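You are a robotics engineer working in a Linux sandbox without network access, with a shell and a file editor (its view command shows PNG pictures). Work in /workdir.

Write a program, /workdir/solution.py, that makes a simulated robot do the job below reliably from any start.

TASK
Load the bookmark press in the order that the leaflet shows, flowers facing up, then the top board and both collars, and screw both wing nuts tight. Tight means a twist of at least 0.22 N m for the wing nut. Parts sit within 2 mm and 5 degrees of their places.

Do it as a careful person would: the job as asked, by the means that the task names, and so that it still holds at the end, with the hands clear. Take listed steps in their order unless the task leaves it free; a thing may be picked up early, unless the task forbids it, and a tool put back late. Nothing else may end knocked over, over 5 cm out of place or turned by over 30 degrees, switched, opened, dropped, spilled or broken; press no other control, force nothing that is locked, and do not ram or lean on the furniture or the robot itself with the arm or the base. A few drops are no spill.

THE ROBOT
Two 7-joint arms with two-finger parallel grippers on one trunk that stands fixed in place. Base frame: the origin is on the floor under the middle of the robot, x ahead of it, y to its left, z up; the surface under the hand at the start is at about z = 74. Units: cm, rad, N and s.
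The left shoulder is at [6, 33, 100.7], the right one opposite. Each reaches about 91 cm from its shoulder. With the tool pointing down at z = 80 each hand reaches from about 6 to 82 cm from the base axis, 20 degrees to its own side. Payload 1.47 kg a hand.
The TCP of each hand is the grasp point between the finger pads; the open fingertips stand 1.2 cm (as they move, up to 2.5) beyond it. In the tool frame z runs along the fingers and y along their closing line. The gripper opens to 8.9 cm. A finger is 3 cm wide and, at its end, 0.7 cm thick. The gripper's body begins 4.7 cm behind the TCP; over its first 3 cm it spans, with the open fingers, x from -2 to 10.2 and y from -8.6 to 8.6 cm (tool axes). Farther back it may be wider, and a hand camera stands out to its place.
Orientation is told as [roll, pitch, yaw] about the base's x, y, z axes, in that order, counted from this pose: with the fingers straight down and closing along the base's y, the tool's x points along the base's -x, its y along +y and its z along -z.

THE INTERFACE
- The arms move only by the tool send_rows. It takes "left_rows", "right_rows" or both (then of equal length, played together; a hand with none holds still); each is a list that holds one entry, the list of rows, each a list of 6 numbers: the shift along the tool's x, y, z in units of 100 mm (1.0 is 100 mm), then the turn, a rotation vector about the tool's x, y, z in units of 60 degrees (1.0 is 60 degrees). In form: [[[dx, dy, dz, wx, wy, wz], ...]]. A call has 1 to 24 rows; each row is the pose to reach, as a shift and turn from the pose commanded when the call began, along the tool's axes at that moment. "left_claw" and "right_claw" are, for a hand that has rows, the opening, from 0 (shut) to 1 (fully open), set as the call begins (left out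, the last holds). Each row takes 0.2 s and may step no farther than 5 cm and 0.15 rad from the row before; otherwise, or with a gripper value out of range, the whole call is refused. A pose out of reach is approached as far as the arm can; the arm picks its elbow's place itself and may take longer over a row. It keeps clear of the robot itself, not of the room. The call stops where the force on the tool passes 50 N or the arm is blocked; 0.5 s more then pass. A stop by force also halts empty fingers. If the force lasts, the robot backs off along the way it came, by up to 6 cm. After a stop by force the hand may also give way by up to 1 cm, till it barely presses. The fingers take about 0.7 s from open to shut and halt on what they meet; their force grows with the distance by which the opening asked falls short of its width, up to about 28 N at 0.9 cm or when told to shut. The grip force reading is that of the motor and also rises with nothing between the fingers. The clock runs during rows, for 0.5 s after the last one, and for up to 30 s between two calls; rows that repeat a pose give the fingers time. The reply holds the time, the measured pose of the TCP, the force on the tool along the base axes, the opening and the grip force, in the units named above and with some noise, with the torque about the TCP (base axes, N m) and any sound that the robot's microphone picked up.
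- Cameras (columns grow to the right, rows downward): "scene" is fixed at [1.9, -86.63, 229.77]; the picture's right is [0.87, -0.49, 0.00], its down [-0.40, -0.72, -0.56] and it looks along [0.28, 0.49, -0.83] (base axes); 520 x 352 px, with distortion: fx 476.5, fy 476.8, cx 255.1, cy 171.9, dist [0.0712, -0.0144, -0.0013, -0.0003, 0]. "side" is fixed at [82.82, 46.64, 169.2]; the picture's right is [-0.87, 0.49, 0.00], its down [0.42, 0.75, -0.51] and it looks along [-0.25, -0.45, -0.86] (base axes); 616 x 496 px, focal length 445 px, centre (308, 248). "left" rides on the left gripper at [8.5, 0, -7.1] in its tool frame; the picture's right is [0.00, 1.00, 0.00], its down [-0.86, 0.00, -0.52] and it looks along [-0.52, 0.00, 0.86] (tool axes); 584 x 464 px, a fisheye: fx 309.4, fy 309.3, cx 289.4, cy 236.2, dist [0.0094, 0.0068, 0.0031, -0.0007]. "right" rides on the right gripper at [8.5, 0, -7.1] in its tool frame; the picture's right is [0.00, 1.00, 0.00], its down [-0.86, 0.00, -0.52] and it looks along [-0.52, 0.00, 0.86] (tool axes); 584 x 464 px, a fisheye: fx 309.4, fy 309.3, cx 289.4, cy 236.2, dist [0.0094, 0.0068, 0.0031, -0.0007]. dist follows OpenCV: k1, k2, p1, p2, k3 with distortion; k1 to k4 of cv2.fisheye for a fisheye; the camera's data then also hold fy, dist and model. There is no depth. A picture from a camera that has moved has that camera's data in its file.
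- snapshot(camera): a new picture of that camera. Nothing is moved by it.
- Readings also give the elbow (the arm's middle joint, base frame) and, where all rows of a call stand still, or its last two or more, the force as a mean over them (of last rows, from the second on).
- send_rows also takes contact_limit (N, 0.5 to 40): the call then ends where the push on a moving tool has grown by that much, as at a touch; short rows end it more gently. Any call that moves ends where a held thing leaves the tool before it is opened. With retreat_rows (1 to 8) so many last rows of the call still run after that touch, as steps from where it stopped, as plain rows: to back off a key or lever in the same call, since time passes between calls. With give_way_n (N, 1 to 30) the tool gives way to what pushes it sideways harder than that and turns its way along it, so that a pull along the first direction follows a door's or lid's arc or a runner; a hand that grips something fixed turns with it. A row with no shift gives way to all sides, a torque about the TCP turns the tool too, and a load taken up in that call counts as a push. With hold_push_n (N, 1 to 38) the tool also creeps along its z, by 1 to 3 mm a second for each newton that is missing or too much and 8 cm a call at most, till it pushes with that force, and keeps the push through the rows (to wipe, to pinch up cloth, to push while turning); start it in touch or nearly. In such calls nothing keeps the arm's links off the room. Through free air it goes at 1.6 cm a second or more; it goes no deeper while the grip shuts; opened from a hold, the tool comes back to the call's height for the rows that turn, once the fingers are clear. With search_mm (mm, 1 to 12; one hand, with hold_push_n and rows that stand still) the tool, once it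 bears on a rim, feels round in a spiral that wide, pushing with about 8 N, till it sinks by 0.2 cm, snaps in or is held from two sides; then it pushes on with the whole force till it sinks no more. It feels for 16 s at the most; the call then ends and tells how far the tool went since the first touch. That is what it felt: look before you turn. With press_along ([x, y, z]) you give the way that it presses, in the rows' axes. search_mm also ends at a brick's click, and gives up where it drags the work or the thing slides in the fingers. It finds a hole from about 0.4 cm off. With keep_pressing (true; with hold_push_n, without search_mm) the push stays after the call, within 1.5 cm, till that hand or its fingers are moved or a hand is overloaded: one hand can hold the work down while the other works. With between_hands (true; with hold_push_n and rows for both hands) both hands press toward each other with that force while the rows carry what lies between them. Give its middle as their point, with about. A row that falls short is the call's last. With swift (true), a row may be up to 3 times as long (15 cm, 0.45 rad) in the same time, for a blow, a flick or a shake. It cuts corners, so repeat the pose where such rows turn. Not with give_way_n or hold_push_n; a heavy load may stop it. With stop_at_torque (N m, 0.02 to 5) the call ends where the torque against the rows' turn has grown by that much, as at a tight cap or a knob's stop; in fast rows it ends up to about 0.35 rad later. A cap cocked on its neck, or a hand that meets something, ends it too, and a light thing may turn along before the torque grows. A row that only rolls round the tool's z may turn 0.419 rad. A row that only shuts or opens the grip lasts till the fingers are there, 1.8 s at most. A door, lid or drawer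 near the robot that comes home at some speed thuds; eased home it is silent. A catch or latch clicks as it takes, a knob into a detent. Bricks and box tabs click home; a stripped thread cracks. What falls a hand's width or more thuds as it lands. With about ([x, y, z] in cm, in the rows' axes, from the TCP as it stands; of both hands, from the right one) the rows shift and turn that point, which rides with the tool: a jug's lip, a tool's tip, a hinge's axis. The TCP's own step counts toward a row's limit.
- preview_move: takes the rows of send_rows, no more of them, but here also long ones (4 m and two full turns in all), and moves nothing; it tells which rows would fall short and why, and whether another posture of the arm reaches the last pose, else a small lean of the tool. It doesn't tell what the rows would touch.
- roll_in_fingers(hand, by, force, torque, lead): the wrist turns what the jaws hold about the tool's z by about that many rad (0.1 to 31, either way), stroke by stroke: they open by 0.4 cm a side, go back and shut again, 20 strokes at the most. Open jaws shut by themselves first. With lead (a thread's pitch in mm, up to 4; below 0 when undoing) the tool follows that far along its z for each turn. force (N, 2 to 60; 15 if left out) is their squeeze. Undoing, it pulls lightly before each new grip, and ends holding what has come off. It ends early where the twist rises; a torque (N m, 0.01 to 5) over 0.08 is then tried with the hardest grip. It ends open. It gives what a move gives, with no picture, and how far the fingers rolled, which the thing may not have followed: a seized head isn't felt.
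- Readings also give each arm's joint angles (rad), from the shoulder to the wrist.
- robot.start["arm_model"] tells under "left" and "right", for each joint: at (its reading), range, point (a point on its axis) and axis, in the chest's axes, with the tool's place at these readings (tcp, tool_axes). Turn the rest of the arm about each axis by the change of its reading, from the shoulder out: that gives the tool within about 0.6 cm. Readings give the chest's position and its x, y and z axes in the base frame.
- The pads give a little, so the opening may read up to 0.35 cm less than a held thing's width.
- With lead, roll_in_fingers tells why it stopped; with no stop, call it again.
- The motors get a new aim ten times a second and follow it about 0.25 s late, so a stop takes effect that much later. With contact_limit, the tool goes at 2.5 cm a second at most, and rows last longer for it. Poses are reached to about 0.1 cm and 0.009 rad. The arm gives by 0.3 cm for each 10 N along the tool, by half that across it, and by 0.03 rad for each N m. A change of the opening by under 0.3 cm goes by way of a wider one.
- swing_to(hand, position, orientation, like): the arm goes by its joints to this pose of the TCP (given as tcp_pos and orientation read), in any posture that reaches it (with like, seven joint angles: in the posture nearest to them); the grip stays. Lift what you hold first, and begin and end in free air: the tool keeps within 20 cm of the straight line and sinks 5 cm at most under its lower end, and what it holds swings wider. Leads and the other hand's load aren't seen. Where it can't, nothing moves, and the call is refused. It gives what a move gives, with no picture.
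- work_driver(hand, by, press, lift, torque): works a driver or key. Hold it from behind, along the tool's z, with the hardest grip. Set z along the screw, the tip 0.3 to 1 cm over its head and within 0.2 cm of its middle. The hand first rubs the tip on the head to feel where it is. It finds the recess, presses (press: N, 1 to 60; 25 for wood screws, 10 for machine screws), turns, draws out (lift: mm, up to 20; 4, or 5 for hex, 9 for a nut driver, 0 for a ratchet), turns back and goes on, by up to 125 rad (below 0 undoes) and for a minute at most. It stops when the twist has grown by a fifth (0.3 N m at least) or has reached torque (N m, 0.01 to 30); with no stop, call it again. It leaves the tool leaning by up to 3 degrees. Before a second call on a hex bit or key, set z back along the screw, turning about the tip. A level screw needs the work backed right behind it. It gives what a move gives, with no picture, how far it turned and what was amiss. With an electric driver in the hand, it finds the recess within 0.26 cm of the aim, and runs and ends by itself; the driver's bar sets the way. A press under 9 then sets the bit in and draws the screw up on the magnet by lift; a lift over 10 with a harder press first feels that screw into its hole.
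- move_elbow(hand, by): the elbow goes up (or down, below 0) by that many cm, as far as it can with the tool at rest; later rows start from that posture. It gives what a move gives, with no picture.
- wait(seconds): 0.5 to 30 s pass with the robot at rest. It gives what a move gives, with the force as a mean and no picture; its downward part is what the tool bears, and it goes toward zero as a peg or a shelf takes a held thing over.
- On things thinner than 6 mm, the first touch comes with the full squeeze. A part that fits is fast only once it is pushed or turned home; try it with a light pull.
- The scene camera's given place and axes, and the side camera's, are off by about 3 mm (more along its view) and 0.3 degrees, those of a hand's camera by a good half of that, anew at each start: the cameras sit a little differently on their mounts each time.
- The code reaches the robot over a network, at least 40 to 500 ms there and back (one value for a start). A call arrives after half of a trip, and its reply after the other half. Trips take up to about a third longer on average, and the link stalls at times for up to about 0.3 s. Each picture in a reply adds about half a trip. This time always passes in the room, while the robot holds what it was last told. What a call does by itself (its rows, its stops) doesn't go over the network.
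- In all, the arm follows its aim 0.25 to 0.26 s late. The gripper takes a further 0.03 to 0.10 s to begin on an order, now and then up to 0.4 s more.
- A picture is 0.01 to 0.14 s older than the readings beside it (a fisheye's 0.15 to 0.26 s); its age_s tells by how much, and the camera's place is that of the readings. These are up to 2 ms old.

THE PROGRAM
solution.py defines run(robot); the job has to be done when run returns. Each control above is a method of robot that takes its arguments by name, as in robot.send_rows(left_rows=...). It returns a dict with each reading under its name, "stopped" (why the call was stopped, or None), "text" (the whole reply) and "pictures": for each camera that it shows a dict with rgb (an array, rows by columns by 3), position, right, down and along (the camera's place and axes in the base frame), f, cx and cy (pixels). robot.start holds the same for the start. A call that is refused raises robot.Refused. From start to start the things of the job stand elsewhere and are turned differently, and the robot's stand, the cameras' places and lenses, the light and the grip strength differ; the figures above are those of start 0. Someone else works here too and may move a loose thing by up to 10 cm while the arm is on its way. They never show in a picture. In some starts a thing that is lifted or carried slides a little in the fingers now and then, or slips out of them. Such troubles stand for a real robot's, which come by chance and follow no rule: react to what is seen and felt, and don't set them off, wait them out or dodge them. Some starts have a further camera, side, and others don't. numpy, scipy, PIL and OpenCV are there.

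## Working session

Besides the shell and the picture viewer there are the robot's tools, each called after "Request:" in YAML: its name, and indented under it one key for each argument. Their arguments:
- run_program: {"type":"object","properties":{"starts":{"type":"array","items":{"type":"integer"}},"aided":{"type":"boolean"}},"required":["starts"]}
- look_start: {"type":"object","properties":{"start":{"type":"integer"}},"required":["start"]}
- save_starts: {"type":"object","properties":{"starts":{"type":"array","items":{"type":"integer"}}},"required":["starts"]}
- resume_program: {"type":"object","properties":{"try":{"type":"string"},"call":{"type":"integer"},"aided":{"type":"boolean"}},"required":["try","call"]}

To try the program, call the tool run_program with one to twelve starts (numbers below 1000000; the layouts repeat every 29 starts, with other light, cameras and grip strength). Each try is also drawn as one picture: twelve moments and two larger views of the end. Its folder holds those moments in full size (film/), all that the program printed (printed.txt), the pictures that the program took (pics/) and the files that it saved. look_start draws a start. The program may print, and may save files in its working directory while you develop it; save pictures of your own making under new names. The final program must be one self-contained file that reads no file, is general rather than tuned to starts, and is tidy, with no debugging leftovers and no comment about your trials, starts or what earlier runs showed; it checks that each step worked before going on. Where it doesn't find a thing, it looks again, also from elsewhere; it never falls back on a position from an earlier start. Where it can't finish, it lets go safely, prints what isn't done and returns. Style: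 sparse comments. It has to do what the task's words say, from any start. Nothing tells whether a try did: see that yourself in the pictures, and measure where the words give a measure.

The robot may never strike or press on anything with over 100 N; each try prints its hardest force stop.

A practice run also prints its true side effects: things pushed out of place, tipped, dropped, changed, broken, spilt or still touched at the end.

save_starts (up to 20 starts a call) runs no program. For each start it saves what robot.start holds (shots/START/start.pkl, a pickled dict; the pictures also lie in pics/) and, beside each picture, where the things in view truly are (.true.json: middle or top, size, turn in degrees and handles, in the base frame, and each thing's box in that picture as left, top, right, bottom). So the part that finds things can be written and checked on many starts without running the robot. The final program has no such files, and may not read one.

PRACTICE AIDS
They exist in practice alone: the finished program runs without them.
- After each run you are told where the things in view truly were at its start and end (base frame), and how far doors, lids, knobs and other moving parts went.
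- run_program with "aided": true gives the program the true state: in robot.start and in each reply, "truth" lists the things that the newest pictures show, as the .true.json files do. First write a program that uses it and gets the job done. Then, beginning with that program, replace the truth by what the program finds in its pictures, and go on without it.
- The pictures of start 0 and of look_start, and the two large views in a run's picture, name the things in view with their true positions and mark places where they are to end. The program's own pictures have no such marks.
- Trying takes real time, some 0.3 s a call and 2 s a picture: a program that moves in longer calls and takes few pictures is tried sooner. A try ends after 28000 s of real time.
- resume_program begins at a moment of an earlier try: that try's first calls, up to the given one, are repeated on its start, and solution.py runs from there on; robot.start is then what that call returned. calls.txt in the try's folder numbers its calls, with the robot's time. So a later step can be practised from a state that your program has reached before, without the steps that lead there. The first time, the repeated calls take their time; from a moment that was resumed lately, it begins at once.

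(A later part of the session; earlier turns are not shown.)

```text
right [54.9 -1.3 82.5] 0.14 None m 13.8 [0.349, 0.553, 0.265, 1.728, -0.18, 0.881, 1.368] tw -1.26
right [51.9 -1.2 92. ] 0.19 None m 14.1 [0.347, 0.353, 0.298, 1.738, -0.115, 1.065, 1.363] tw -1.28
right [ 27. -46. 102.] 0.34 None m 33.8 [-0.124, -0.887, -0.304, 2.552, -0.234, 1.452, 0.262] tw 0.00

start 38: the program ran to its end; ended at 74 s after 44 calls; force stops 0; side effects: none; picture: runs/006_start38/film.png
truly, at the start (base frame, cm): press base middle [62.6, 9.0, 77.6], turned 116.0 degrees; felt pad middle [56.8, 36.3, 75.4], turned -92.0 degrees; pink blotter middle [56.8, -25.8, 75.3], turned -81.0 degrees; corrugated card middle [40.4, 36.9, 75.4], turned -92.0 degrees; white blotter middle [48.6, 36.6, 75.3], turned -92.0 degrees; corrugated card middle [64.9, -24.5, 75.4], turned -81.0 degrees; blue blotter middle [48.7, -27.1, 75.3], turned -81.0 degrees; felt pad middle [73.0, -23.2, 75.4], turned -81.0 degrees; top board middle [76.1, 44.4, 74.6], turned 72.0 degrees; brass collar middle [47.6, 17.1, 74.5], turned -13.0 degrees; brass collar middle [45.9, -7.9, 74.5], turned 139.0 degrees; wing nut middle [73.8, -1.5, 75.0], turned -108.0 degrees; wing nut middle [83.6, -21.8, 75.0], turned -96.0 degrees; layer rest middle [52.7, 36.4, 74.6], turned -92.0 degrees; layer rest middle [60.9, -25.1, 74.6], turned -81.0 degrees
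truly, at the end (base frame, cm): press base middle [62.6, 9.0, 77.6], turned 116.0 degrees; felt pad middle [56.8, 36.3, 75.4], turned -92.0 degrees; pink blotter middle [56.8, -25.8, 75.3], turned -81.0 degrees; corrugated card middle [40.4, 36.9, 75.4], turned -92.0 degrees; white blotter middle [48.6, 36.6, 75.3], turned -92.0 degrees; corrugated card middle [64.9, -24.5, 75.4], turned -81.0 degrees; blue blotter middle [48.7, -27.1, 75.3], turned -81.0 degrees; felt pad middle [73.0, -23.2, 75.4], turned -81.0 degrees; top board middle [76.1, 44.4, 74.6], turned 72.0 degrees; brass collar middle [47.6, 17.1, 74.5], turned -13.0 degrees; brass collar middle [45.9, -7.9, 74.5], turned 139.0 degrees; wing nut middle [73.8, -1.5, 75.0], turned -108.0 degrees; wing nut middle [83.6, -21.8, 75.0], turned -96.0 degrees; layer rest middle [52.7, 36.4, 74.6], turned -92.0 degrees
1.716, -0.379, 0.84, 0.661] tw 0.39
left [ 47.   9. 104.] 0.31 None m 18.3 [0.103, -0.091, 0.435, 1.953, -0.017, 1.183, 0.543] tw 0.53
left [60.8  9.8 88. ] 0.11 None m 11.6 [0.012, 0.552, 0.483, 1.606, -0.281, 1.056, -0.543] tw -0.72
left [62.6  9.  86.5] 0.07 None m 10.0 [0.049, 0.634, 0.463, 1.522, -0.311, 1.056, -0.529] tw -0.72
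left [62.6  8.9 88. ] 0.1 None m 9.7 [0.045, 0.613, 0.468, 1.508, -0.3, 1.089, -0.538] tw -0.71
left [74.1 44.1 88. ] 0.14 None m 2.3 [-0.131, 0.918, -0.066, 0.925, 0.058, 1.302, 1.07] tw 1.10
left [76.1 44.4 82.5] 0.12 None m 1.1 [-0.131, 1.087, -0.068, 0.78, 0.058, 1.276, 1.077] tw 1.10
left [76.1 44.3 88. ] 0.08 None m 0.4 [-0.136, 1.093, -0.07, 0.611, 0.056, 1.44, 1.079] tw 1.10
left [45.7 17.8 88. ] 0.26 None m 27.9 [0.024, -0.033, 0.335, 2.34, 0.014, 0.834, -0.017] tw 0.00
left [47.6 17.1 82.5] 0.11 None m 27.4 [0.037, 0.15, 0.332, 2.32, -0.075, 0.679, 0.056] tw 0.00
left [44.6 17.  92. ] 0.16 None m 27.2 [0.04, -0.122, 0.344, 2.316, 0.052, 0.939, -0.016] tw 0.03
left [ 27.  46. 102.] 0.11 None m 33.8 [-0.419, -0.829, -0.096, 2.55, -0.072, 1.419, 0.08] tw -0.00
right [ 47. -36. 104.] 0.24 None m 23.6 [-0.307, -0.312, 0.204, 2.166, 0.079, 1.182, -0.133] tw 0.07
right [ 66. -36. 104.] 0.29 None m 16.9 [-0.284, 0.099, 0.23, 1.88, 0.01, 0.716, -0.072] tw 0.05
right [ 64.  -9. 104.] 0.15 None m 13.6 [0.101, 0.223, 0.38, 1.717, -0.379, 0.84, 0.663] tw -0.39
right [ 47.  -9. 104.] 0.26 None m 18.3 [0.113, -0.096, 0.428, 1.951, -0.016, 1.19, 0.543] tw -0.53
right [44.2 -9.  88. ] 0.11 None m 25.5 [0.145, 0.063, 0.422, 2.241, -0.035, 0.845, 0.03] tw 0.00
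right [45.9 -7.9 82.5] 0.06 None m 24.8 [0.098, 0.244, 0.471, 2.213, -0.168, 0.719, 0.124] tw 0.00
right [46.  -7.9 88. ] 0.24 None m 23.5 [0.079, 0.134, 0.494, 2.169, -0.084, 0.859, 0.066] tw -0.00
right [68.3 -4.1 88. ] 0.44 None m 3.9 [0.237, 0.84, 0.339, 1.098, -0.269, 1.189, 0.12] tw 0.00
right [70.1 -3.2 82.5] 0.18 None m 2.7 [0.272, 0.995, 0.312, 0.99, -0.284, 1.145, 0.119] tw 0.00
right [69.9 -3.2 88. ] 0.28 None m 2.1 [0.29, 0.97, 0.314, 0.876, -0.267, 1.278, 0.103] tw -0.00
right [ 77.4 -22.7  88. ] 0.24 None m 3.1 [0.017, 0.901, 0.23, 1.011, -0.209, 1.103, 0.089] tw 0.00
right [ 79.3 -22.4  82.5] 0.14 None m 1.8 [0.042, 1.061, 0.215, 0.878, -0.215, 1.065, 0.084] tw 0.00
right [ 76.3 -22.5  92. ] 0.14 None m 3.3 [-0.005, 0.826, 0.281, 1.037, -0.232, 1.154, 0.11] tw -0.01
right [ 27. -46. 102.] 0.28 None m 33.8 [-0.49, -0.827, -0.042, 2.553, -0.024, 1.415, 0.031] tw 0.00

start 39: the program ran to its end; ended at 65 s after 44 calls; force stops 0; side effects: none; picture: runs/006_start39/film.png
truly, at the start (base frame, cm): press base middle [55.2, 10.4, 77.6], turned -173.0 degrees; felt pad middle [60.4, 33.4, 75.4], turned -90.0 degrees; pink blotter middle [50.7, -24.0, 75.3], turned -85.0 degrees; corrugated card middle [44.0, 33.4, 75.4], turned -90.0 degrees; white blotter middle [52.2, 33.4, 75.3], turned -90.0 degrees; corrugated card middle [58.8, -23.3, 75.4], turned -85.0 degrees; blue blotter middle [42.5, -24.8, 75.3], turned -85.0 degrees; felt pad middle [67.0, -22.5, 75.4], turned -85.0 degrees; top board middle [79.7, 39.4, 74.6], turned 133.0 degrees; brass collar middle [43.7, -5.6, 74.5], turned 5.0 degrees; brass collar middle [34.8, 6.1, 74.5], turned 121.0 degrees; wing nut middle [52.4, 18.7, 75.0], turned -4.0 degrees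; wing nut middle [59.4, -7.3, 75.0], turned 176.0 degrees; layer rest middle [54.8, -23.6, 74.6], turned -85.0 degrees; layer rest middle [56.3, 33.4, 74.6], turned -90.0 degrees
truly, at the end (base frame, cm): press base middle [55.2, 10.4, 77.6], turned -173.0 degrees; felt pad middle [60.4, 33.4, 75.4], turned -90.0 degrees; pink blotter middle [50.7, -24.0, 75.3], turned -85.0 degrees; corrugated card middle [44.0, 33.4, 75.4], turned -90.0 degrees; white blotter middle [52.2, 33.4, 75.3], turned -90.0 degrees; corrugated card middle [58.8, -23.3, 75.4], turned -85.0 degrees; blue blotter middle [42.5, -24.8, 75.3], turned -85.0 degrees; felt pad middle [67.0, -22.5, 75.4], turned -85.0 degrees; top board middle [79.7, 39.4, 74.6], turned 133.0 degrees; brass collar middle [43.7, -5.6, 74.5], turned 5.0 degrees; brass collar middle [34.8, 6.1, 74.5], turned 121.0 degrees; wing nut middle [52.4, 18.7, 75.0], turned -4.0 degrees; wing nut middle [59.4, -7.3, 75.0], turned 176.0 degrees; layer rest middle [56.3, 33.4, 74.6], turned -90.0 degrees; layer rest middle [54.8, -23.6, 74.6], turned -85.0 degrees
, 1.707, -0.37, 0.846, 0.653] tw 0.39
left [ 47.   9. 104.] 0.37 None m 18.3 [0.106, -0.105, 0.426, 1.96, -0.012, 1.189, 0.538] tw 0.53
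left [53.4 11.2 88. ] 0.48 None m 18.7 [0.031, 0.297, 0.438, 1.962, -0.159, 0.913, 0.667] tw 0.55
left [55.2 10.4 86.5] 0.25 None m 17.2 [0.045, 0.38, 0.419, 1.885, -0.183, 0.918, 0.675] tw 0.55
left [55.4 10.6 88. ] 0.05 None m 16.7 [0.042, 0.36, 0.424, 1.869, -0.171, 0.953, 0.667] tw 0.55
left [73.6 38.9 88. ] 0.26 None m 4.7 [-0.234, 0.805, 0.243, 1.155, -0.195, 1.15, 0.093] tw 0.00
left [75.6 39.  82.5] 0.16 None m 3.5 [-0.211, 0.941, 0.225, 1.07, -0.204, 1.101, 0.093] tw 0.00
left [75.5 38.9 88. ] 0.15 None m 2.8 [-0.208, 0.888, 0.227, 1.005, -0.188, 1.216, 0.082] tw 0.00
left [33.3  7.5 88. ] 0.34 None m 32.7 [0.054, -0.239, 0.693, 2.503, 0.206, 0.834, -0.154] tw 0.00
left [34.8  6.1 82.5] 0.16 None m 32.4 [0.01, -0.014, 0.742, 2.51, 0.019, 0.642, -0.017] tw 0.00
left [34.7  6.2 88. ] 0.14 None m 31.0 [0.031, -0.175, 0.709, 2.452, 0.155, 0.826, -0.126] tw -0.00
left [50.5 19.3 88. ] 0.13 None m 24.1 [-0.199, 0.106, 0.506, 2.197, -0.073, 0.85, 0.279] tw 0.23
left [52.4 18.7 82.5] 0.29 None m 23.4 [-0.215, 0.302, 0.534, 2.15, -0.229, 0.747, 0.398] tw 0.23
left [49.5 18.4 92. ] 0.07 None m 23.4 [-0.258, 0.021, 0.586, 2.164, -0.017, 0.963, 0.267] tw 0.25
left [ 27.  46. 102.] 0.19 None m 33.8 [-0.576, -0.822, 0.012, 2.55, 0.01, 1.414, -0.023] tw -0.00
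right [ 47. -36. 104.] 0.17 None m 23.6 [-0.305, -0.319, 0.199, 2.176, 0.08, 1.18, -0.14] tw 0.07
right [ 66. -36. 104.] 0.13 None m 16.9 [-0.278, 0.096, 0.23, 1.883, 0.007, 0.717, -0.061] tw 0.05
right [ 64.  -9. 104.] 0.12 None m 13.6 [0.101, 0.223, 0.382, 1.719, -0.382, 0.836, 0.66] tw -0.39
right [ 47.  -9. 104.] 0.16 None m 18.3 [0.105, -0.096, 0.426, 1.951, -0.012, 1.192, 0.538] tw -0.53
right [42.1 -6.8 88. ] 0.39 None m 26.0 [0.176, 0.04, 0.457, 2.253, -0.024, 0.853, 0.024] tw 0.00
right [43.7 -5.6 82.5] 0.27 None m 25.3 [0.131, 0.237, 0.506, 2.236, -0.18, 0.702, 0.129] tw 0.00
right [43.8 -5.4 88. ] 0.07 None m 24.0 [0.108, 0.119, 0.532, 2.187, -0.082, 0.85, 0.058] tw 0.00
right [57.6 -8.2 88. ] 0.12 None m 13.8 [0.154, 0.445, 0.339, 1.733, -0.166, 0.991, 0.627] tw -0.52
right [59.4 -7.3 82.5] 0.15 None m 12.8 [0.192, 0.588, 0.307, 1.679, -0.215, 0.911, 0.653] tw -0.52
right [56.3 -7.3 92. ] 0.3 None m 13.4 [0.173, 0.372, 0.346, 1.723, -0.14, 1.077, 0.634] tw -0.54
right [ 27. -46. 102.] 0.41 None m 33.8 [-0.307, -0.822, -0.169, 2.536, -0.124, 1.426, 0.14] tw 0.00

start 40: the program ran to its end; ended at 68 s after 44 calls; force stops 0; side effects: none; picture: runs/006_start40/film.png
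truly, at the start (base frame, cm): press base middle [48.3, -18.9, 77.6], turned -8.0 degrees; felt pad middle [72.2, 21.9, 75.4], turned -89.0 degrees; pink blotter middle [58.5, -39.5, 75.3], turned -75.0 degrees; corrugated card middle [55.8, 21.6, 75.4], turned -89.0 degrees; white blotter middle [64.0, 21.7, 75.3], turned -89.0 degrees; corrugated card middle [66.4, -37.4, 75.4], turned -75.0 degrees; blue blotter middle [50.6, -41.5, 75.3], turned -75.0 degrees; felt pad middle [74.4, -35.3, 75.4], turned -75.0 degrees; top board middle [82.1, 30.2, 75.6], turned -94.0 degrees; brass collar middle [53.1, 7.8, 74.5], turned -74.0 degrees; brass collar middle [64.0, -12.8, 74.5], turned 33.0 degrees; wing nut middle [62.6, -7.5, 75.0], turned 121.0 degrees; wing nut middle [75.1, -5.8, 75.0], turned -163.0 degrees; layer rest middle [68.1, 21.8, 74.6], turned -89.0 degrees; layer rest middle [62.5, -38.4, 74.6], turned -75.0 degrees
truly, at the end (base frame, cm): press base middle [48.3, -18.9, 77.6], turned -8.0 degrees; felt pad middle [72.2, 21.9, 75.4], turned -89.0 degrees; pink blotter middle [58.5, -39.5, 75.3], turned -75.0 degrees; corrugated card middle [55.8, 21.6, 75.4], turned -89.0 degrees; white blotter middle [64.0, 21.7, 75.3], turned -89.0 degrees; corrugated card middle [66.4, -37.4, 75.4], turned -75.0 degrees; blue blotter middle [50.6, -41.5, 75.3], turned -75.0 degrees; felt pad middle [74.4, -35.3, 75.4], turned -75.0 degrees; top board middle [82.1, 30.2, 75.6], turned -94.0 degrees; brass collar middle [53.1, 7.8, 74.5], turned -74.0 degrees; brass collar middle [64.0, -12.8, 74.5], turned 33.0 degrees; wing nut middle [62.6, -7.5, 75.0], turned 121.0 degrees; wing nut middle [75.1, -5.8, 75.0], turned -163.0 degrees
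63] tw 0.39
left [ 47.   9. 104.] 0.33 None m 18.3 [0.094, -0.091, 0.442, 1.934, -0.016, 1.204, 0.538] tw 0.53
left [76.  30.4 88. ] 0.43 None m 2.6 [-0.099, 0.899, 0.253, 0.995, -0.213, 1.223, 0.094] tw 0.00
left [78.  30.4 82.5] 0.09 None m 1.4 [-0.063, 1.084, 0.234, 0.81, -0.222, 1.216, 0.077] tw 0.00
left [78.  30.3 88. ] 0.04 None m 0.6 [-0.044, 1.075, 0.23, 0.667, -0.209, 1.365, 0.063] tw -0.00
left [51.3  8.7 88. ] 0.13 None m 19.4 [0.014, 0.271, 0.504, 2.004, -0.161, 0.901, 0.108] tw 0.00
left [53.1  7.8 82.5] 0.07 None m 18.6 [0.07, 0.433, 0.456, 1.955, -0.258, 0.812, 0.175] tw 0.00
left [50.   7.8 92. ] 0.26 None m 18.9 [0.035, 0.201, 0.518, 1.963, -0.119, 1.007, 0.115] tw 0.02
left [ 27.  46. 102.] 0.36 None m 33.8 [-0.469, -0.838, -0.054, 2.562, -0.044, 1.417, 0.049] tw -0.00
right [ 47. -36. 104.] 0.2 None m 23.6 [-0.311, -0.316, 0.208, 2.171, 0.08, 1.185, -0.133] tw 0.07
right [ 66. -36. 104.] 0.09 None m 16.9 [-0.283, 0.099, 0.232, 1.881, 0.005, 0.717, -0.059] tw 0.05
right [ 64.  -9. 104.] 0.16 None m 13.6 [0.101, 0.222, 0.38, 1.724, -0.382, 0.829, 0.658] tw -0.39
right [ 47.  -9. 104.] 0.23 None m 18.3 [0.106, -0.098, 0.426, 1.948, -0.005, 1.199, 0.536] tw -0.53
right [ 46.4 -19.5  88. ] 0.26 None m 27.9 [0.012, -0.021, 0.309, 2.328, 0.002, 0.836, 0.457] tw -0.46
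right [ 48.3 -18.9  86.5] 0.09 None m 26.4 [0.012, 0.065, 0.307, 2.288, -0.021, 0.785, 0.475] tw -0.46
right [ 48.4 -18.9  88. ] 0.1 None m 26.1 [0.012, 0.033, 0.307, 2.274, -0.007, 0.829, 0.464] tw -0.46
right [ 62.1 -13.5  88. ] 0.19 None m 11.7 [0.019, 0.538, 0.393, 1.606, -0.229, 1.047, 0.14] tw 0.00
right [ 64.  -12.8  82.5] 0.2 None m 10.7 [0.056, 0.675, 0.358, 1.548, -0.269, 0.97, 0.161] tw 0.00
right [ 64.2 -12.7  88. ] 0.24 None m 9.5 [0.052, 0.599, 0.374, 1.508, -0.237, 1.077, 0.143] tw -0.00
right [60.8 -8.3 88. ] 0.22 None m 11.0 [0.307, 0.513, 0.143, 1.6, -0.084, 1.031, 1.504] tw -1.45
right [62.6 -7.5 82.5] 0.11 None m 10.0 [0.326, 0.661, 0.127, 1.527, -0.098, 0.962, 1.518] tw -1.45
right [62.5 -7.4 88. ] 0.21 None m 9.0 [0.326, 0.599, 0.129, 1.464, -0.084, 1.087, 1.508] tw -1.46
right [69.4 -8.  88. ] 0.16 None m 4.4 [0.148, 0.826, 0.375, 1.147, -0.297, 1.169, 0.14] tw 0.00
right [71.3 -7.3 82.5] 0.14 None m 3.2 [0.19, 0.979, 0.346, 1.028, -0.314, 1.131, 0.138] tw 0.00
right [68.3 -7.2 92. ] 0.26 None m 4.3 [0.166, 0.764, 0.374, 1.134, -0.271, 1.237, 0.145] tw -0.02
right [ 27. -46. 102.] 0.5 None m 33.8 [-0.469, -0.815, -0.059, 2.538, -0.044, 1.417, 0.047] tw 0.00

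start 41: the program ran to its end; ended at 67 s after 44 calls; force stops 0; side effects: none; picture: runs/006_start41/film.png
truly, at the start (base frame, cm): press base middle [53.4, -1.4, 77.6], turned 96.0 degrees; felt pad middle [60.1, 26.4, 75.4], turned -102.0 degrees; pink blotter middle [50.9, -32.4, 75.3], turned -110.0 degrees; corrugated card middle [44.1, 30.0, 75.4], turned -102.0 degrees; white blotter middle [52.1, 28.2, 75.3], turned -102.0 degrees; corrugated card middle [58.6, -35.2, 75.4], turned -110.0 degrees; blue blotter middle [43.2, -29.6, 75.3], turned -110.0 degrees; felt pad middle [66.3, -38.0, 75.4], turned -110.0 degrees; top board middle [84.5, 31.1, 74.6], turned 124.0 degrees; brass collar middle [84.5, -31.0, 74.5], turned 29.0 degrees; brass collar middle [71.0, -19.0, 74.5], turned 69.0 degrees; wing nut middle [62.9, -3.4, 75.0], turned -20.0 degrees; wing nut middle [43.9, 1.7, 75.0], turned 135.0 degrees; layer rest middle [56.1, 27.3, 74.6], turned -102.0 degrees; layer rest middle [54.8, -33.8, 74.6], turned -110.0 degrees
truly, at the end (base frame, cm): press base middle [53.4, -1.4, 77.6], turned 96.0 degrees; felt pad middle [60.1, 26.4, 75.4], turned -102.0 degrees; pink blotter middle [50.9, -32.4, 75.3], turned -110.0 degrees; corrugated card middle [44.1, 30.0, 75.4], turned -102.0 degrees; white blotter middle [52.1, 28.2, 75.3], turned -102.0 degrees; corrugated card middle [58.6, -35.2, 75.4], turned -110.0 degrees; blue blotter middle [43.2, -29.6, 75.3], turned -110.0 degrees; felt pad middle [66.3, -38.0, 75.4], turned -110.0 degrees; top board middle [84.5, 31.1, 74.6], turned 124.0 degrees; brass collar middle [84.5, -31.0, 74.5], turned 29.0 degrees; brass collar middle [71.0, -19.0, 74.5], turned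 69.0 degrees; wing nut middle [62.9, -3.4, 75.0], turned -20.0 degrees; wing nut middle [43.9, 1.7, 75.0], turned 135.0 degrees; layer rest middle [54.8, -33.8, 74.6], turned -110.0 degrees; layer rest middle [56.1, 27.3, 74.6], turned -102.0 degrees
.39
left [ 47.   9. 104.] 0.24 None m 18.3 [0.091, -0.093, 0.443, 1.939, -0.014, 1.199, 0.539] tw 0.53
left [78.2 31.3 88. ] 0.48 None m 3.0 [-0.113, 0.915, 0.253, 1.002, -0.227, 1.105, 0.096] tw 0.00
left [80.2 31.2 82.5] 0.19 None m 1.7 [-0.079, 1.087, 0.234, 0.833, -0.232, 1.093, 0.087] tw 0.00
left [80.3 31.2 88. ] 0.11 None m 0.9 [-0.068, 1.056, 0.234, 0.733, -0.22, 1.22, 0.073] tw 0.00
left [42.4  3.  88. ] 0.16 None m 23.5 [0.066, 0.147, 0.644, 2.164, -0.119, 0.864, -0.005] tw -0.10
left [43.9  1.7 82.5] 0.22 None m 22.8 [0.122, 0.332, 0.586, 2.129, -0.264, 0.749, 0.096] tw -0.10
left [41.   1.5 92. ] 0.19 None m 22.4 [0.075, 0.059, 0.665, 2.128, -0.042, 0.963, -0.021] tw -0.05
left [ 27.  46. 102.] 0.07 None m 33.8 [-0.504, -0.831, -0.037, 2.56, -0.024, 1.408, 0.024] tw -0.00
right [ 47. -36. 104.] 0.41 None m 23.6 [-0.312, -0.304, 0.211, 2.161, 0.077, 1.185, -0.133] tw 0.07
right [ 66. -36. 104.] 0.37 None m 16.9 [-0.284, 0.086, 0.234, 1.892, 0.007, 0.716, -0.056] tw 0.05
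right [ 64.  -9. 104.] 0.47 None m 13.6 [0.086, 0.211, 0.391, 1.74, -0.372, 0.822, 0.653] tw -0.39
right [ 47.  -9. 104.] 0.31 None m 18.3 [0.098, -0.08, 0.44, 1.934, -0.021, 1.196, 0.543] tw -0.53
right [51.7 -2.5 88. ] 0.25 None m 16.0 [0.052, 0.408, 0.604, 1.843, -0.274, 0.974, -0.901] tw 1.09
right [53.4 -1.4 86.5] 0.04 None m 14.4 [0.098, 0.504, 0.574, 1.756, -0.321, 0.976, -0.876] tw 1.09
right [53.4 -1.4 88. ] 0.04 None m 14.1 [0.093, 0.483, 0.583, 1.738, -0.307, 1.011, -0.887] tw 1.09
right [ 78.2 -31.2  88. ] 0.22 None m 2.9 [-0.042, 0.913, 0.134, 0.974, -0.122, 1.117, 0.051] tw 0.00
right [ 80.2 -31.1  82.5] 0.08 None m 1.7 [-0.035, 1.068, 0.127, 0.86, -0.124, 1.066, 0.042] tw 0.00
right [ 80.2 -31.2  88. ] 0.27 None m 1.1 [-0.028, 1.026, 0.127, 0.768, -0.115, 1.197, 0.037] tw 0.00
right [ 69.  -19.4  88. ] 0.27 None m 6.7 [0.084, 0.693, 0.185, 1.328, -0.134, 1.133, 0.073] tw 0.00
right [ 71.  -19.   82.5] 0.11 None m 5.6 [0.103, 0.836, 0.171, 1.234, -0.147, 1.082, 0.077] tw 0.00
right [ 71.1 -19.   88. ] 0.24 None m 4.7 [0.103, 0.785, 0.175, 1.159, -0.134, 1.208, 0.066] tw -0.00
right [61.1 -4.3 88. ] 0.22 None m 9.0 [0.384, 0.59, 0.126, 1.487, -0.075, 1.066, 0.869] tw -0.83
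right [62.9 -3.4 82.5] 0.16 None m 8.0 [0.375, 0.738, 0.145, 1.396, -0.108, 1.016, 0.894] tw -0.83
right [59.9 -3.3 92. ] 0.02 None m 8.6 [0.38, 0.541, 0.161, 1.443, -0.084, 1.166, 0.904] tw -0.86
right [ 27. -46. 102.] 0.46 None m 33.8 [-0.108, -0.888, -0.297, 2.548, -0.232, 1.461, 0.271] tw 0.00
```

```bash
cd /workdir; ls runs; cat runs/*_start34/printed.txt
```

```text
003_start0
004_start0
005_start0
006_start30
006_start31
006_start32
006_start33
006_start34
006_start35
006_start36
006_start37
006_start38
006_start39
006_start40
006_start41
left [ 47.  36. 104.] 0.1 None m 23.6 [-0.326, -0.312, 0.218, 2.168, 0.084, 1.189, -0.14] tw -0.07
left [ 66.  36. 104.] 0.22 None m 16.9 [-0.298, 0.101, 0.25, 1.878, -0.005, 0.714, -0.052] tw -0.05
left [ 64.   9. 104.] 0.07 None m 13.6 [0.086, 0.225, 0.4, 1.716, -0.387, 0.841, 0.665] tw 0.39
left [ 47.   9. 104.] 0.07 None m 18.3 [0.087, -0.089, 0.445, 1.941, -0.009, 1.196, 0.536] tw 0.53
left [81.6 22.2 88. ] 0.11 None m 2.5 [-0.012, 0.969, 0.298, 0.958, -0.297, 0.946, 0.117] tw 0.00
left [83.6 21.9 82.4] 0.1 None m 1.0 [0.03, 1.157, 0.276, 0.771, -0.298, 0.939, 0.101] tw 0.00
left [80.5 21.9 92. ] 0.16 None m 2.9 [-0.007, 0.89, 0.295, 0.984, -0.272, 0.997, 0.119] tw 0.00
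left [ 27.  46. 102.] 0.42 None m 33.8 [-0.543, -0.833, -0.002, 2.552, 0.0, 1.424, 0.012] tw -0.00
right [ 47. -36. 104.] 0.12 None m 23.6 [-0.309, -0.318, 0.201, 2.171, 0.087, 1.185, -0.147] tw 0.07
right [ 66. -36. 104.] 0.16 None m 16.9 [-0.281, 0.094, 0.234, 1.885, -0.003, 0.71, -0.052] tw 0.05
right [ 64.  -9. 104.] 0.17 None m 13.6 [0.094, 0.223, 0.386, 1.716, -0.374, 0.841, 0.654] tw -0.39
right [ 47.  -9. 104.] 0.11 None m 18.3 [0.103, -0.087, 0.433, 1.941, -0.016, 1.194, 0.541] tw -0.53
right [43.7 -9.2 88. ] 0.12 None m 26.0 [0.171, 0.045, 0.394, 2.264, -0.023, 0.84, -1.396] tw 1.41
right [45.4 -8.1 86.5] 0.12 None m 24.5 [0.18, 0.136, 0.391, 2.206, -0.07, 0.813, -1.353] tw 1.41
right [45.3 -8.1 88. ] 0.1 None m 24.1 [0.176, 0.105, 0.394, 2.187, -0.052, 0.86, -1.365] tw 1.40
right [ 65.7 -17.7  88. ] 0.12 None m 9.6 [0.162, 0.574, 0.115, 1.503, -0.066, 1.066, 0.037] tw 0.00
right [ 67.6 -17.2  82.5] 0.14 None m 8.5 [0.173, 0.71, 0.103, 1.447, -0.082, 0.983, 0.044] tw 0.00
right [ 67.6 -17.3  88. ] 0.08 None m 7.7 [0.171, 0.644, 0.108, 1.389, -0.073, 1.107, 0.037] tw 0.00
right [ 58.3 -12.3  88. ] 0.1 None m 14.8 [0.232, 0.401, 0.164, 1.773, -0.079, 0.976, 0.058] tw 0.00
right [ 60.2 -11.6  82.5] 0.05 None m 13.8 [0.244, 0.539, 0.154, 1.735, -0.103, 0.874, 0.063] tw 0.00
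right [ 60.2 -11.6  88. ] 0.14 None m 12.9 [0.241, 0.464, 0.162, 1.681, -0.087, 1.002, 0.054] tw 0.00
right [ 67.5 -10.7  88. ] 0.13 None m 7.1 [0.251, 0.682, 0.138, 1.344, -0.103, 1.077, 0.056] tw 0.00
right [ 69.3 -10.   82.5] 0.09 None m 6.0 [0.262, 0.819, 0.131, 1.274, -0.11, 1.004, 0.058] tw 0.00
right [69.3 -9.9 88. ] 0.06 None m 5.2 [0.262, 0.761, 0.136, 1.213, -0.101, 1.122, 0.052] tw -0.00
right [ 72.5 -25.9  88. ] 0.08 None m 5.7 [0.066, 0.737, 0.059, 1.246, -0.045, 1.108, 0.023] tw 0.00
right [ 74.5 -25.7  82.5] 0.11 None m 4.5 [0.073, 0.887, 0.054, 1.15, -0.049, 1.052, 0.024] tw 0.00
right [ 71.6 -25.8  92. ] 0.09 None m 5.7 [0.072, 0.665, 0.061, 1.251, -0.042, 1.175, 0.028] tw -0.01
right [ 27. -46. 102.] 0.11 None m 33.8 [-0.281, -0.836, -0.192, 2.546, -0.141, 1.426, 0.157] tw 0.00
```

```bash
cd /workdir && ls . dev runs view && cat dev/collect.py && cat dev/cam.py && cat dev/common.py
```

```text
.:
dev
pics
runs
shots
solution.py
start0
view

dev:
ba0.py
cam.py
collect.py
common.py
kin.py
mini.py

runs:
003_start0
004_start0
005_start0
006_start30
006_start31
006_start32
006_start33
006_start34
006_start35
006_start36
006_start37
006_start38
006_start39
006_start40
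006_start41

view:
a.png
b.png
side0.png
side1.png
side2.png
side3.png
side4.png
import numpy as np, pickle, time
from scipy.spatial.transform import Rotation as Rot
def rot(v): return Rot.from_rotvec(v).as_matrix()
def logR(R): return Rot.from_matrix(R).as_rotvec()
def wrap(a): return (a+np.pi)%(2*np.pi)-np.pi
R0=np.diag([-1.,1,-1]); RD=np.diag([1.,-1,-1])
def frame(head,lean=0): return rot([0,0,head])@rot([0,-lean,0])@RD
def split(R):
    z=R[:,2]; a=np.cross([0,0,-1],z); s=np.linalg.norm(a); t=a/(s+1e-12)*np.arctan2(s,-z[2])
    x=rot(-t)@R[:,0]; return np.arctan2(x[1],x[0]),t
class Arm:
    def __init__(s,B,h):
        s.B=B; s.h=h; s.sg=1 if h=='left' else -1; s.S=np.array([6,33*s.sg,100.7])
    def pose(s):
        r=s.B.r; return np.array(r[s.h+'_tcp_pos']),Rot.from_euler('xyz',r[s.h+'_orientation']).as_matrix()@R0
    def az(s,p): return np.arctan2(p[1]-s.S[1],p[0]-s.S[0])
    def margin(s,p,R):
        z=R[:,2]; q=p-24.7*z-s.S; a=q@z; b=np.linalg.norm(q-a*z); return 64.88-np.hypot(a,b-7.6)
    def swing(s,p,R):
        az=s.az(p); j7=s.sg*wrap(split(R)[0]-az)
        s.B.r=s.B.robot.swing_to(hand=s.h,position=list(map(float,p)),orientation=list(Rot.from_matrix(R@R0).as_euler('xyz')),like=[-s.sg*az,0,0,2,0,1.2,j7])
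    def go(s,p,R,claw=None):
        p=np.array(p,float); p0,Ra=s.pose(); (h0,t0),(h1,t1)=split(Ra),split(R)
        a0,a1=s.az(p0),s.az(p); h0=a0+wrap(h0-a0); h1=a1+wrap(h1-a1)
        n=int(np.ceil(max(1,np.linalg.norm(p-p0)/4.5,(abs(h1-h0)+np.linalg.norm(t1-t0))/.14)))
        W=[(p0+(p-p0)*u,rot(t0+(t1-t0)*u)@frame(h0+(h1-h0)*u)) for u in np.arange(1,n+1)/n]; W+=W[-1:]*2
        while W:
            w,W=W[:20],W[20:]
            rows=[list(np.r_[Ra.T@(q-p0)/10,logR(Ra.T@Q)/(np.pi/3)]) for q,Q in w]
            a={s.h+'_rows':[rows]}
            if claw is not None: a[s.h+'_claw']=claw
            s.B.r=s.B.robot.send_rows(**a); p0,Ra=w[-1]
        r=s.B.r; print(s.h,p.round(1),np.linalg.norm(s.pose()[0]-p).round(2),r['stopped'],'m %.1f'%s.margin(p,R),r[s.h+'_joint angles'],'tw %.2f'%wrap(h1-a1))
class B: pass
def run(robot):
    b=B(); b.robot=robot; b.r=robot.start
    A={h:Arm(b,h) for h in('left','right')}; D=[]; T={}
    def upd(tr):
        for t in tr:
            old=[k for k in T if k[0]==t['name']]
            if len(old)<(1 if t['name'] in('top board','press base','leaflet') or 'blot' in t['name'] else 2) and all(np.linalg.norm(np.array(T[k]['centre'])-t['centre'])>.5 for k in old): T[(t['name'],len(old))]=t
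            else: T[min(old,key=lambda k:np.linalg.norm(np.array(T[k]['centre'])-t['centre']))]=t
    upd(robot.start['truth'])
    def snap(h,tag):
        r=robot.snapshot(camera=h); upd(r['truth']); D.append(dict(tag=tag,h=h,pic=r['pictures'][h],r={k:v for k,v in b.r.items() if k not in('pictures','truth')},truth=list(T.values())))
    park=lambda a:(np.array([27,46*a.sg,102.]),frame(.55*a.sg))
    for a in A.values(): a.swing(*park(a))
    for h,a in A.items():
        g=a.sg
        for p,hd,ln in(([47,36*g,104],0,.1),([66,36*g,104],0,.45),([64,9*g,104],0,.45),([47,9*g,104],0,.1)):
            a.go(p,frame(hd,ln)); snap(h,'survey')
        for k in list(T):
            t=T[k]; c=np.array(t['centre'])
            if k[0] not in('top board','press base','wing nut','brass collar') or c[1]*g<0 or (c[1]==0 and g<0): continue
            az=a.az(c); hd=az if k[0]=='brass collar' else az+(np.radians(t['yaw'])-az+np.pi/2)%np.pi-np.pi/2
            tip=np.array([c[0],c[1],84.5 if k[0]=='press base' else 80.5])
            for ln in np.arange(0,.8,.05):
                R=frame(hd if ln==0 else az,ln); p=tip-2*R[:,2]-(0 if ln==0 else 4*np.array([np.cos(az),np.sin(az),0]))
                if a.margin(p,R)>1: break
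            q=a.pose()[0]; a.go([q[0],q[1],max(q[2],88)],a.pose()[1]) if q[2]<87 else None
            a.go([p[0]-2*np.cos(az),p[1]-2*np.sin(az),88],R); a.go(p,R); snap(h,k[0])
        q,R=a.pose(); a.go([q[0]-3,q[1],92],R); a.go(*park(a))
    pickle.dump(D,open('D.pkl','wb'))
import numpy as np,cv2,pickle
class Cam:
    def __init__(s,p):
        s.rgb=p['rgb']; s.o=np.array(p['position'],float)
        u,_,v=np.linalg.svd(np.array([p['right'],p['down'],p['along']],float).T); s.R=u@v
        s.f=np.array([p['f'],p.get('fy',p['f'])]); s.c=np.array([p['cx'],p['cy']]); s.k=np.array(p.get('dist',np.zeros(5))); s.fish=p.get('model')=='fisheye'
    def px(s,P):
        q=(np.asarray(P,float)-s.o)@s.R
        r=np.hypot(q[...,0],q[...,1])+1e-12
        t=np.arctan2(r,q[...,2]); k=s.k; t2=t*t
        return q[...,:2]*(t*(1+t2*(k[0]+t2*(k[1]+t2*(k[2]+t2*k[3]))))/r)[...,None]*s.f+s.c
    def ray(s,uv):
        m=(np.asarray(uv,float)-s.c)/s.f; d=np.linalg.norm(m,axis=-1)+1e-12; t=d.copy(); k=s.k
        for i in range(8):
            t2=t*t; t=d/(1+t2*(k[0]+t2*(k[1]+t2*(k[2]+t2*k[3]))))
        return np.concatenate([m*(np.sin(t)/d)[...,None],np.cos(t)[...,None]],-1)@s.R.T
    def on(s,uv,z):
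        r=s.ray(uv); return s.o+r*((z-s.o[2])/r[...,2])[...,None]
    def ortho(s,c,yaw,z,w,h,res):
        X,Y=np.meshgrid((np.arange(w)-w/2+.5)*res,-(np.arange(h)-h/2+.5)*res)
        P=np.stack([c[0]+X*np.cos(yaw)-Y*np.sin(yaw),c[1]+X*np.sin(yaw)+Y*np.cos(yaw),np.full(X.shape,z)],-1)
        uv=s.px(P).astype(np.float32)
        return cv2.remap(s.rgb,uv[...,0],uv[...,1],cv2.INTER_CUBIC)
def load(run,n):
    r=pickle.load(open(f'/workdir/runs/{run}/{n}.pkl','rb')); return Cam(list(r['pictures'].values())[0])
import json,glob,pickle,numpy as np,cv2
def truth(s):
    T={}
    for f in sorted(glob.glob(f'/workdir/shots/{s}/pics/*.true.json')):
        for t in json.load(open(f))['things']:
            T[(t['name'],tuple(t['centre']))]=t
    return list(T.values())
def start(s): return pickle.load(open(f'/workdir/shots/{s}/start.pkl','rb'))
```

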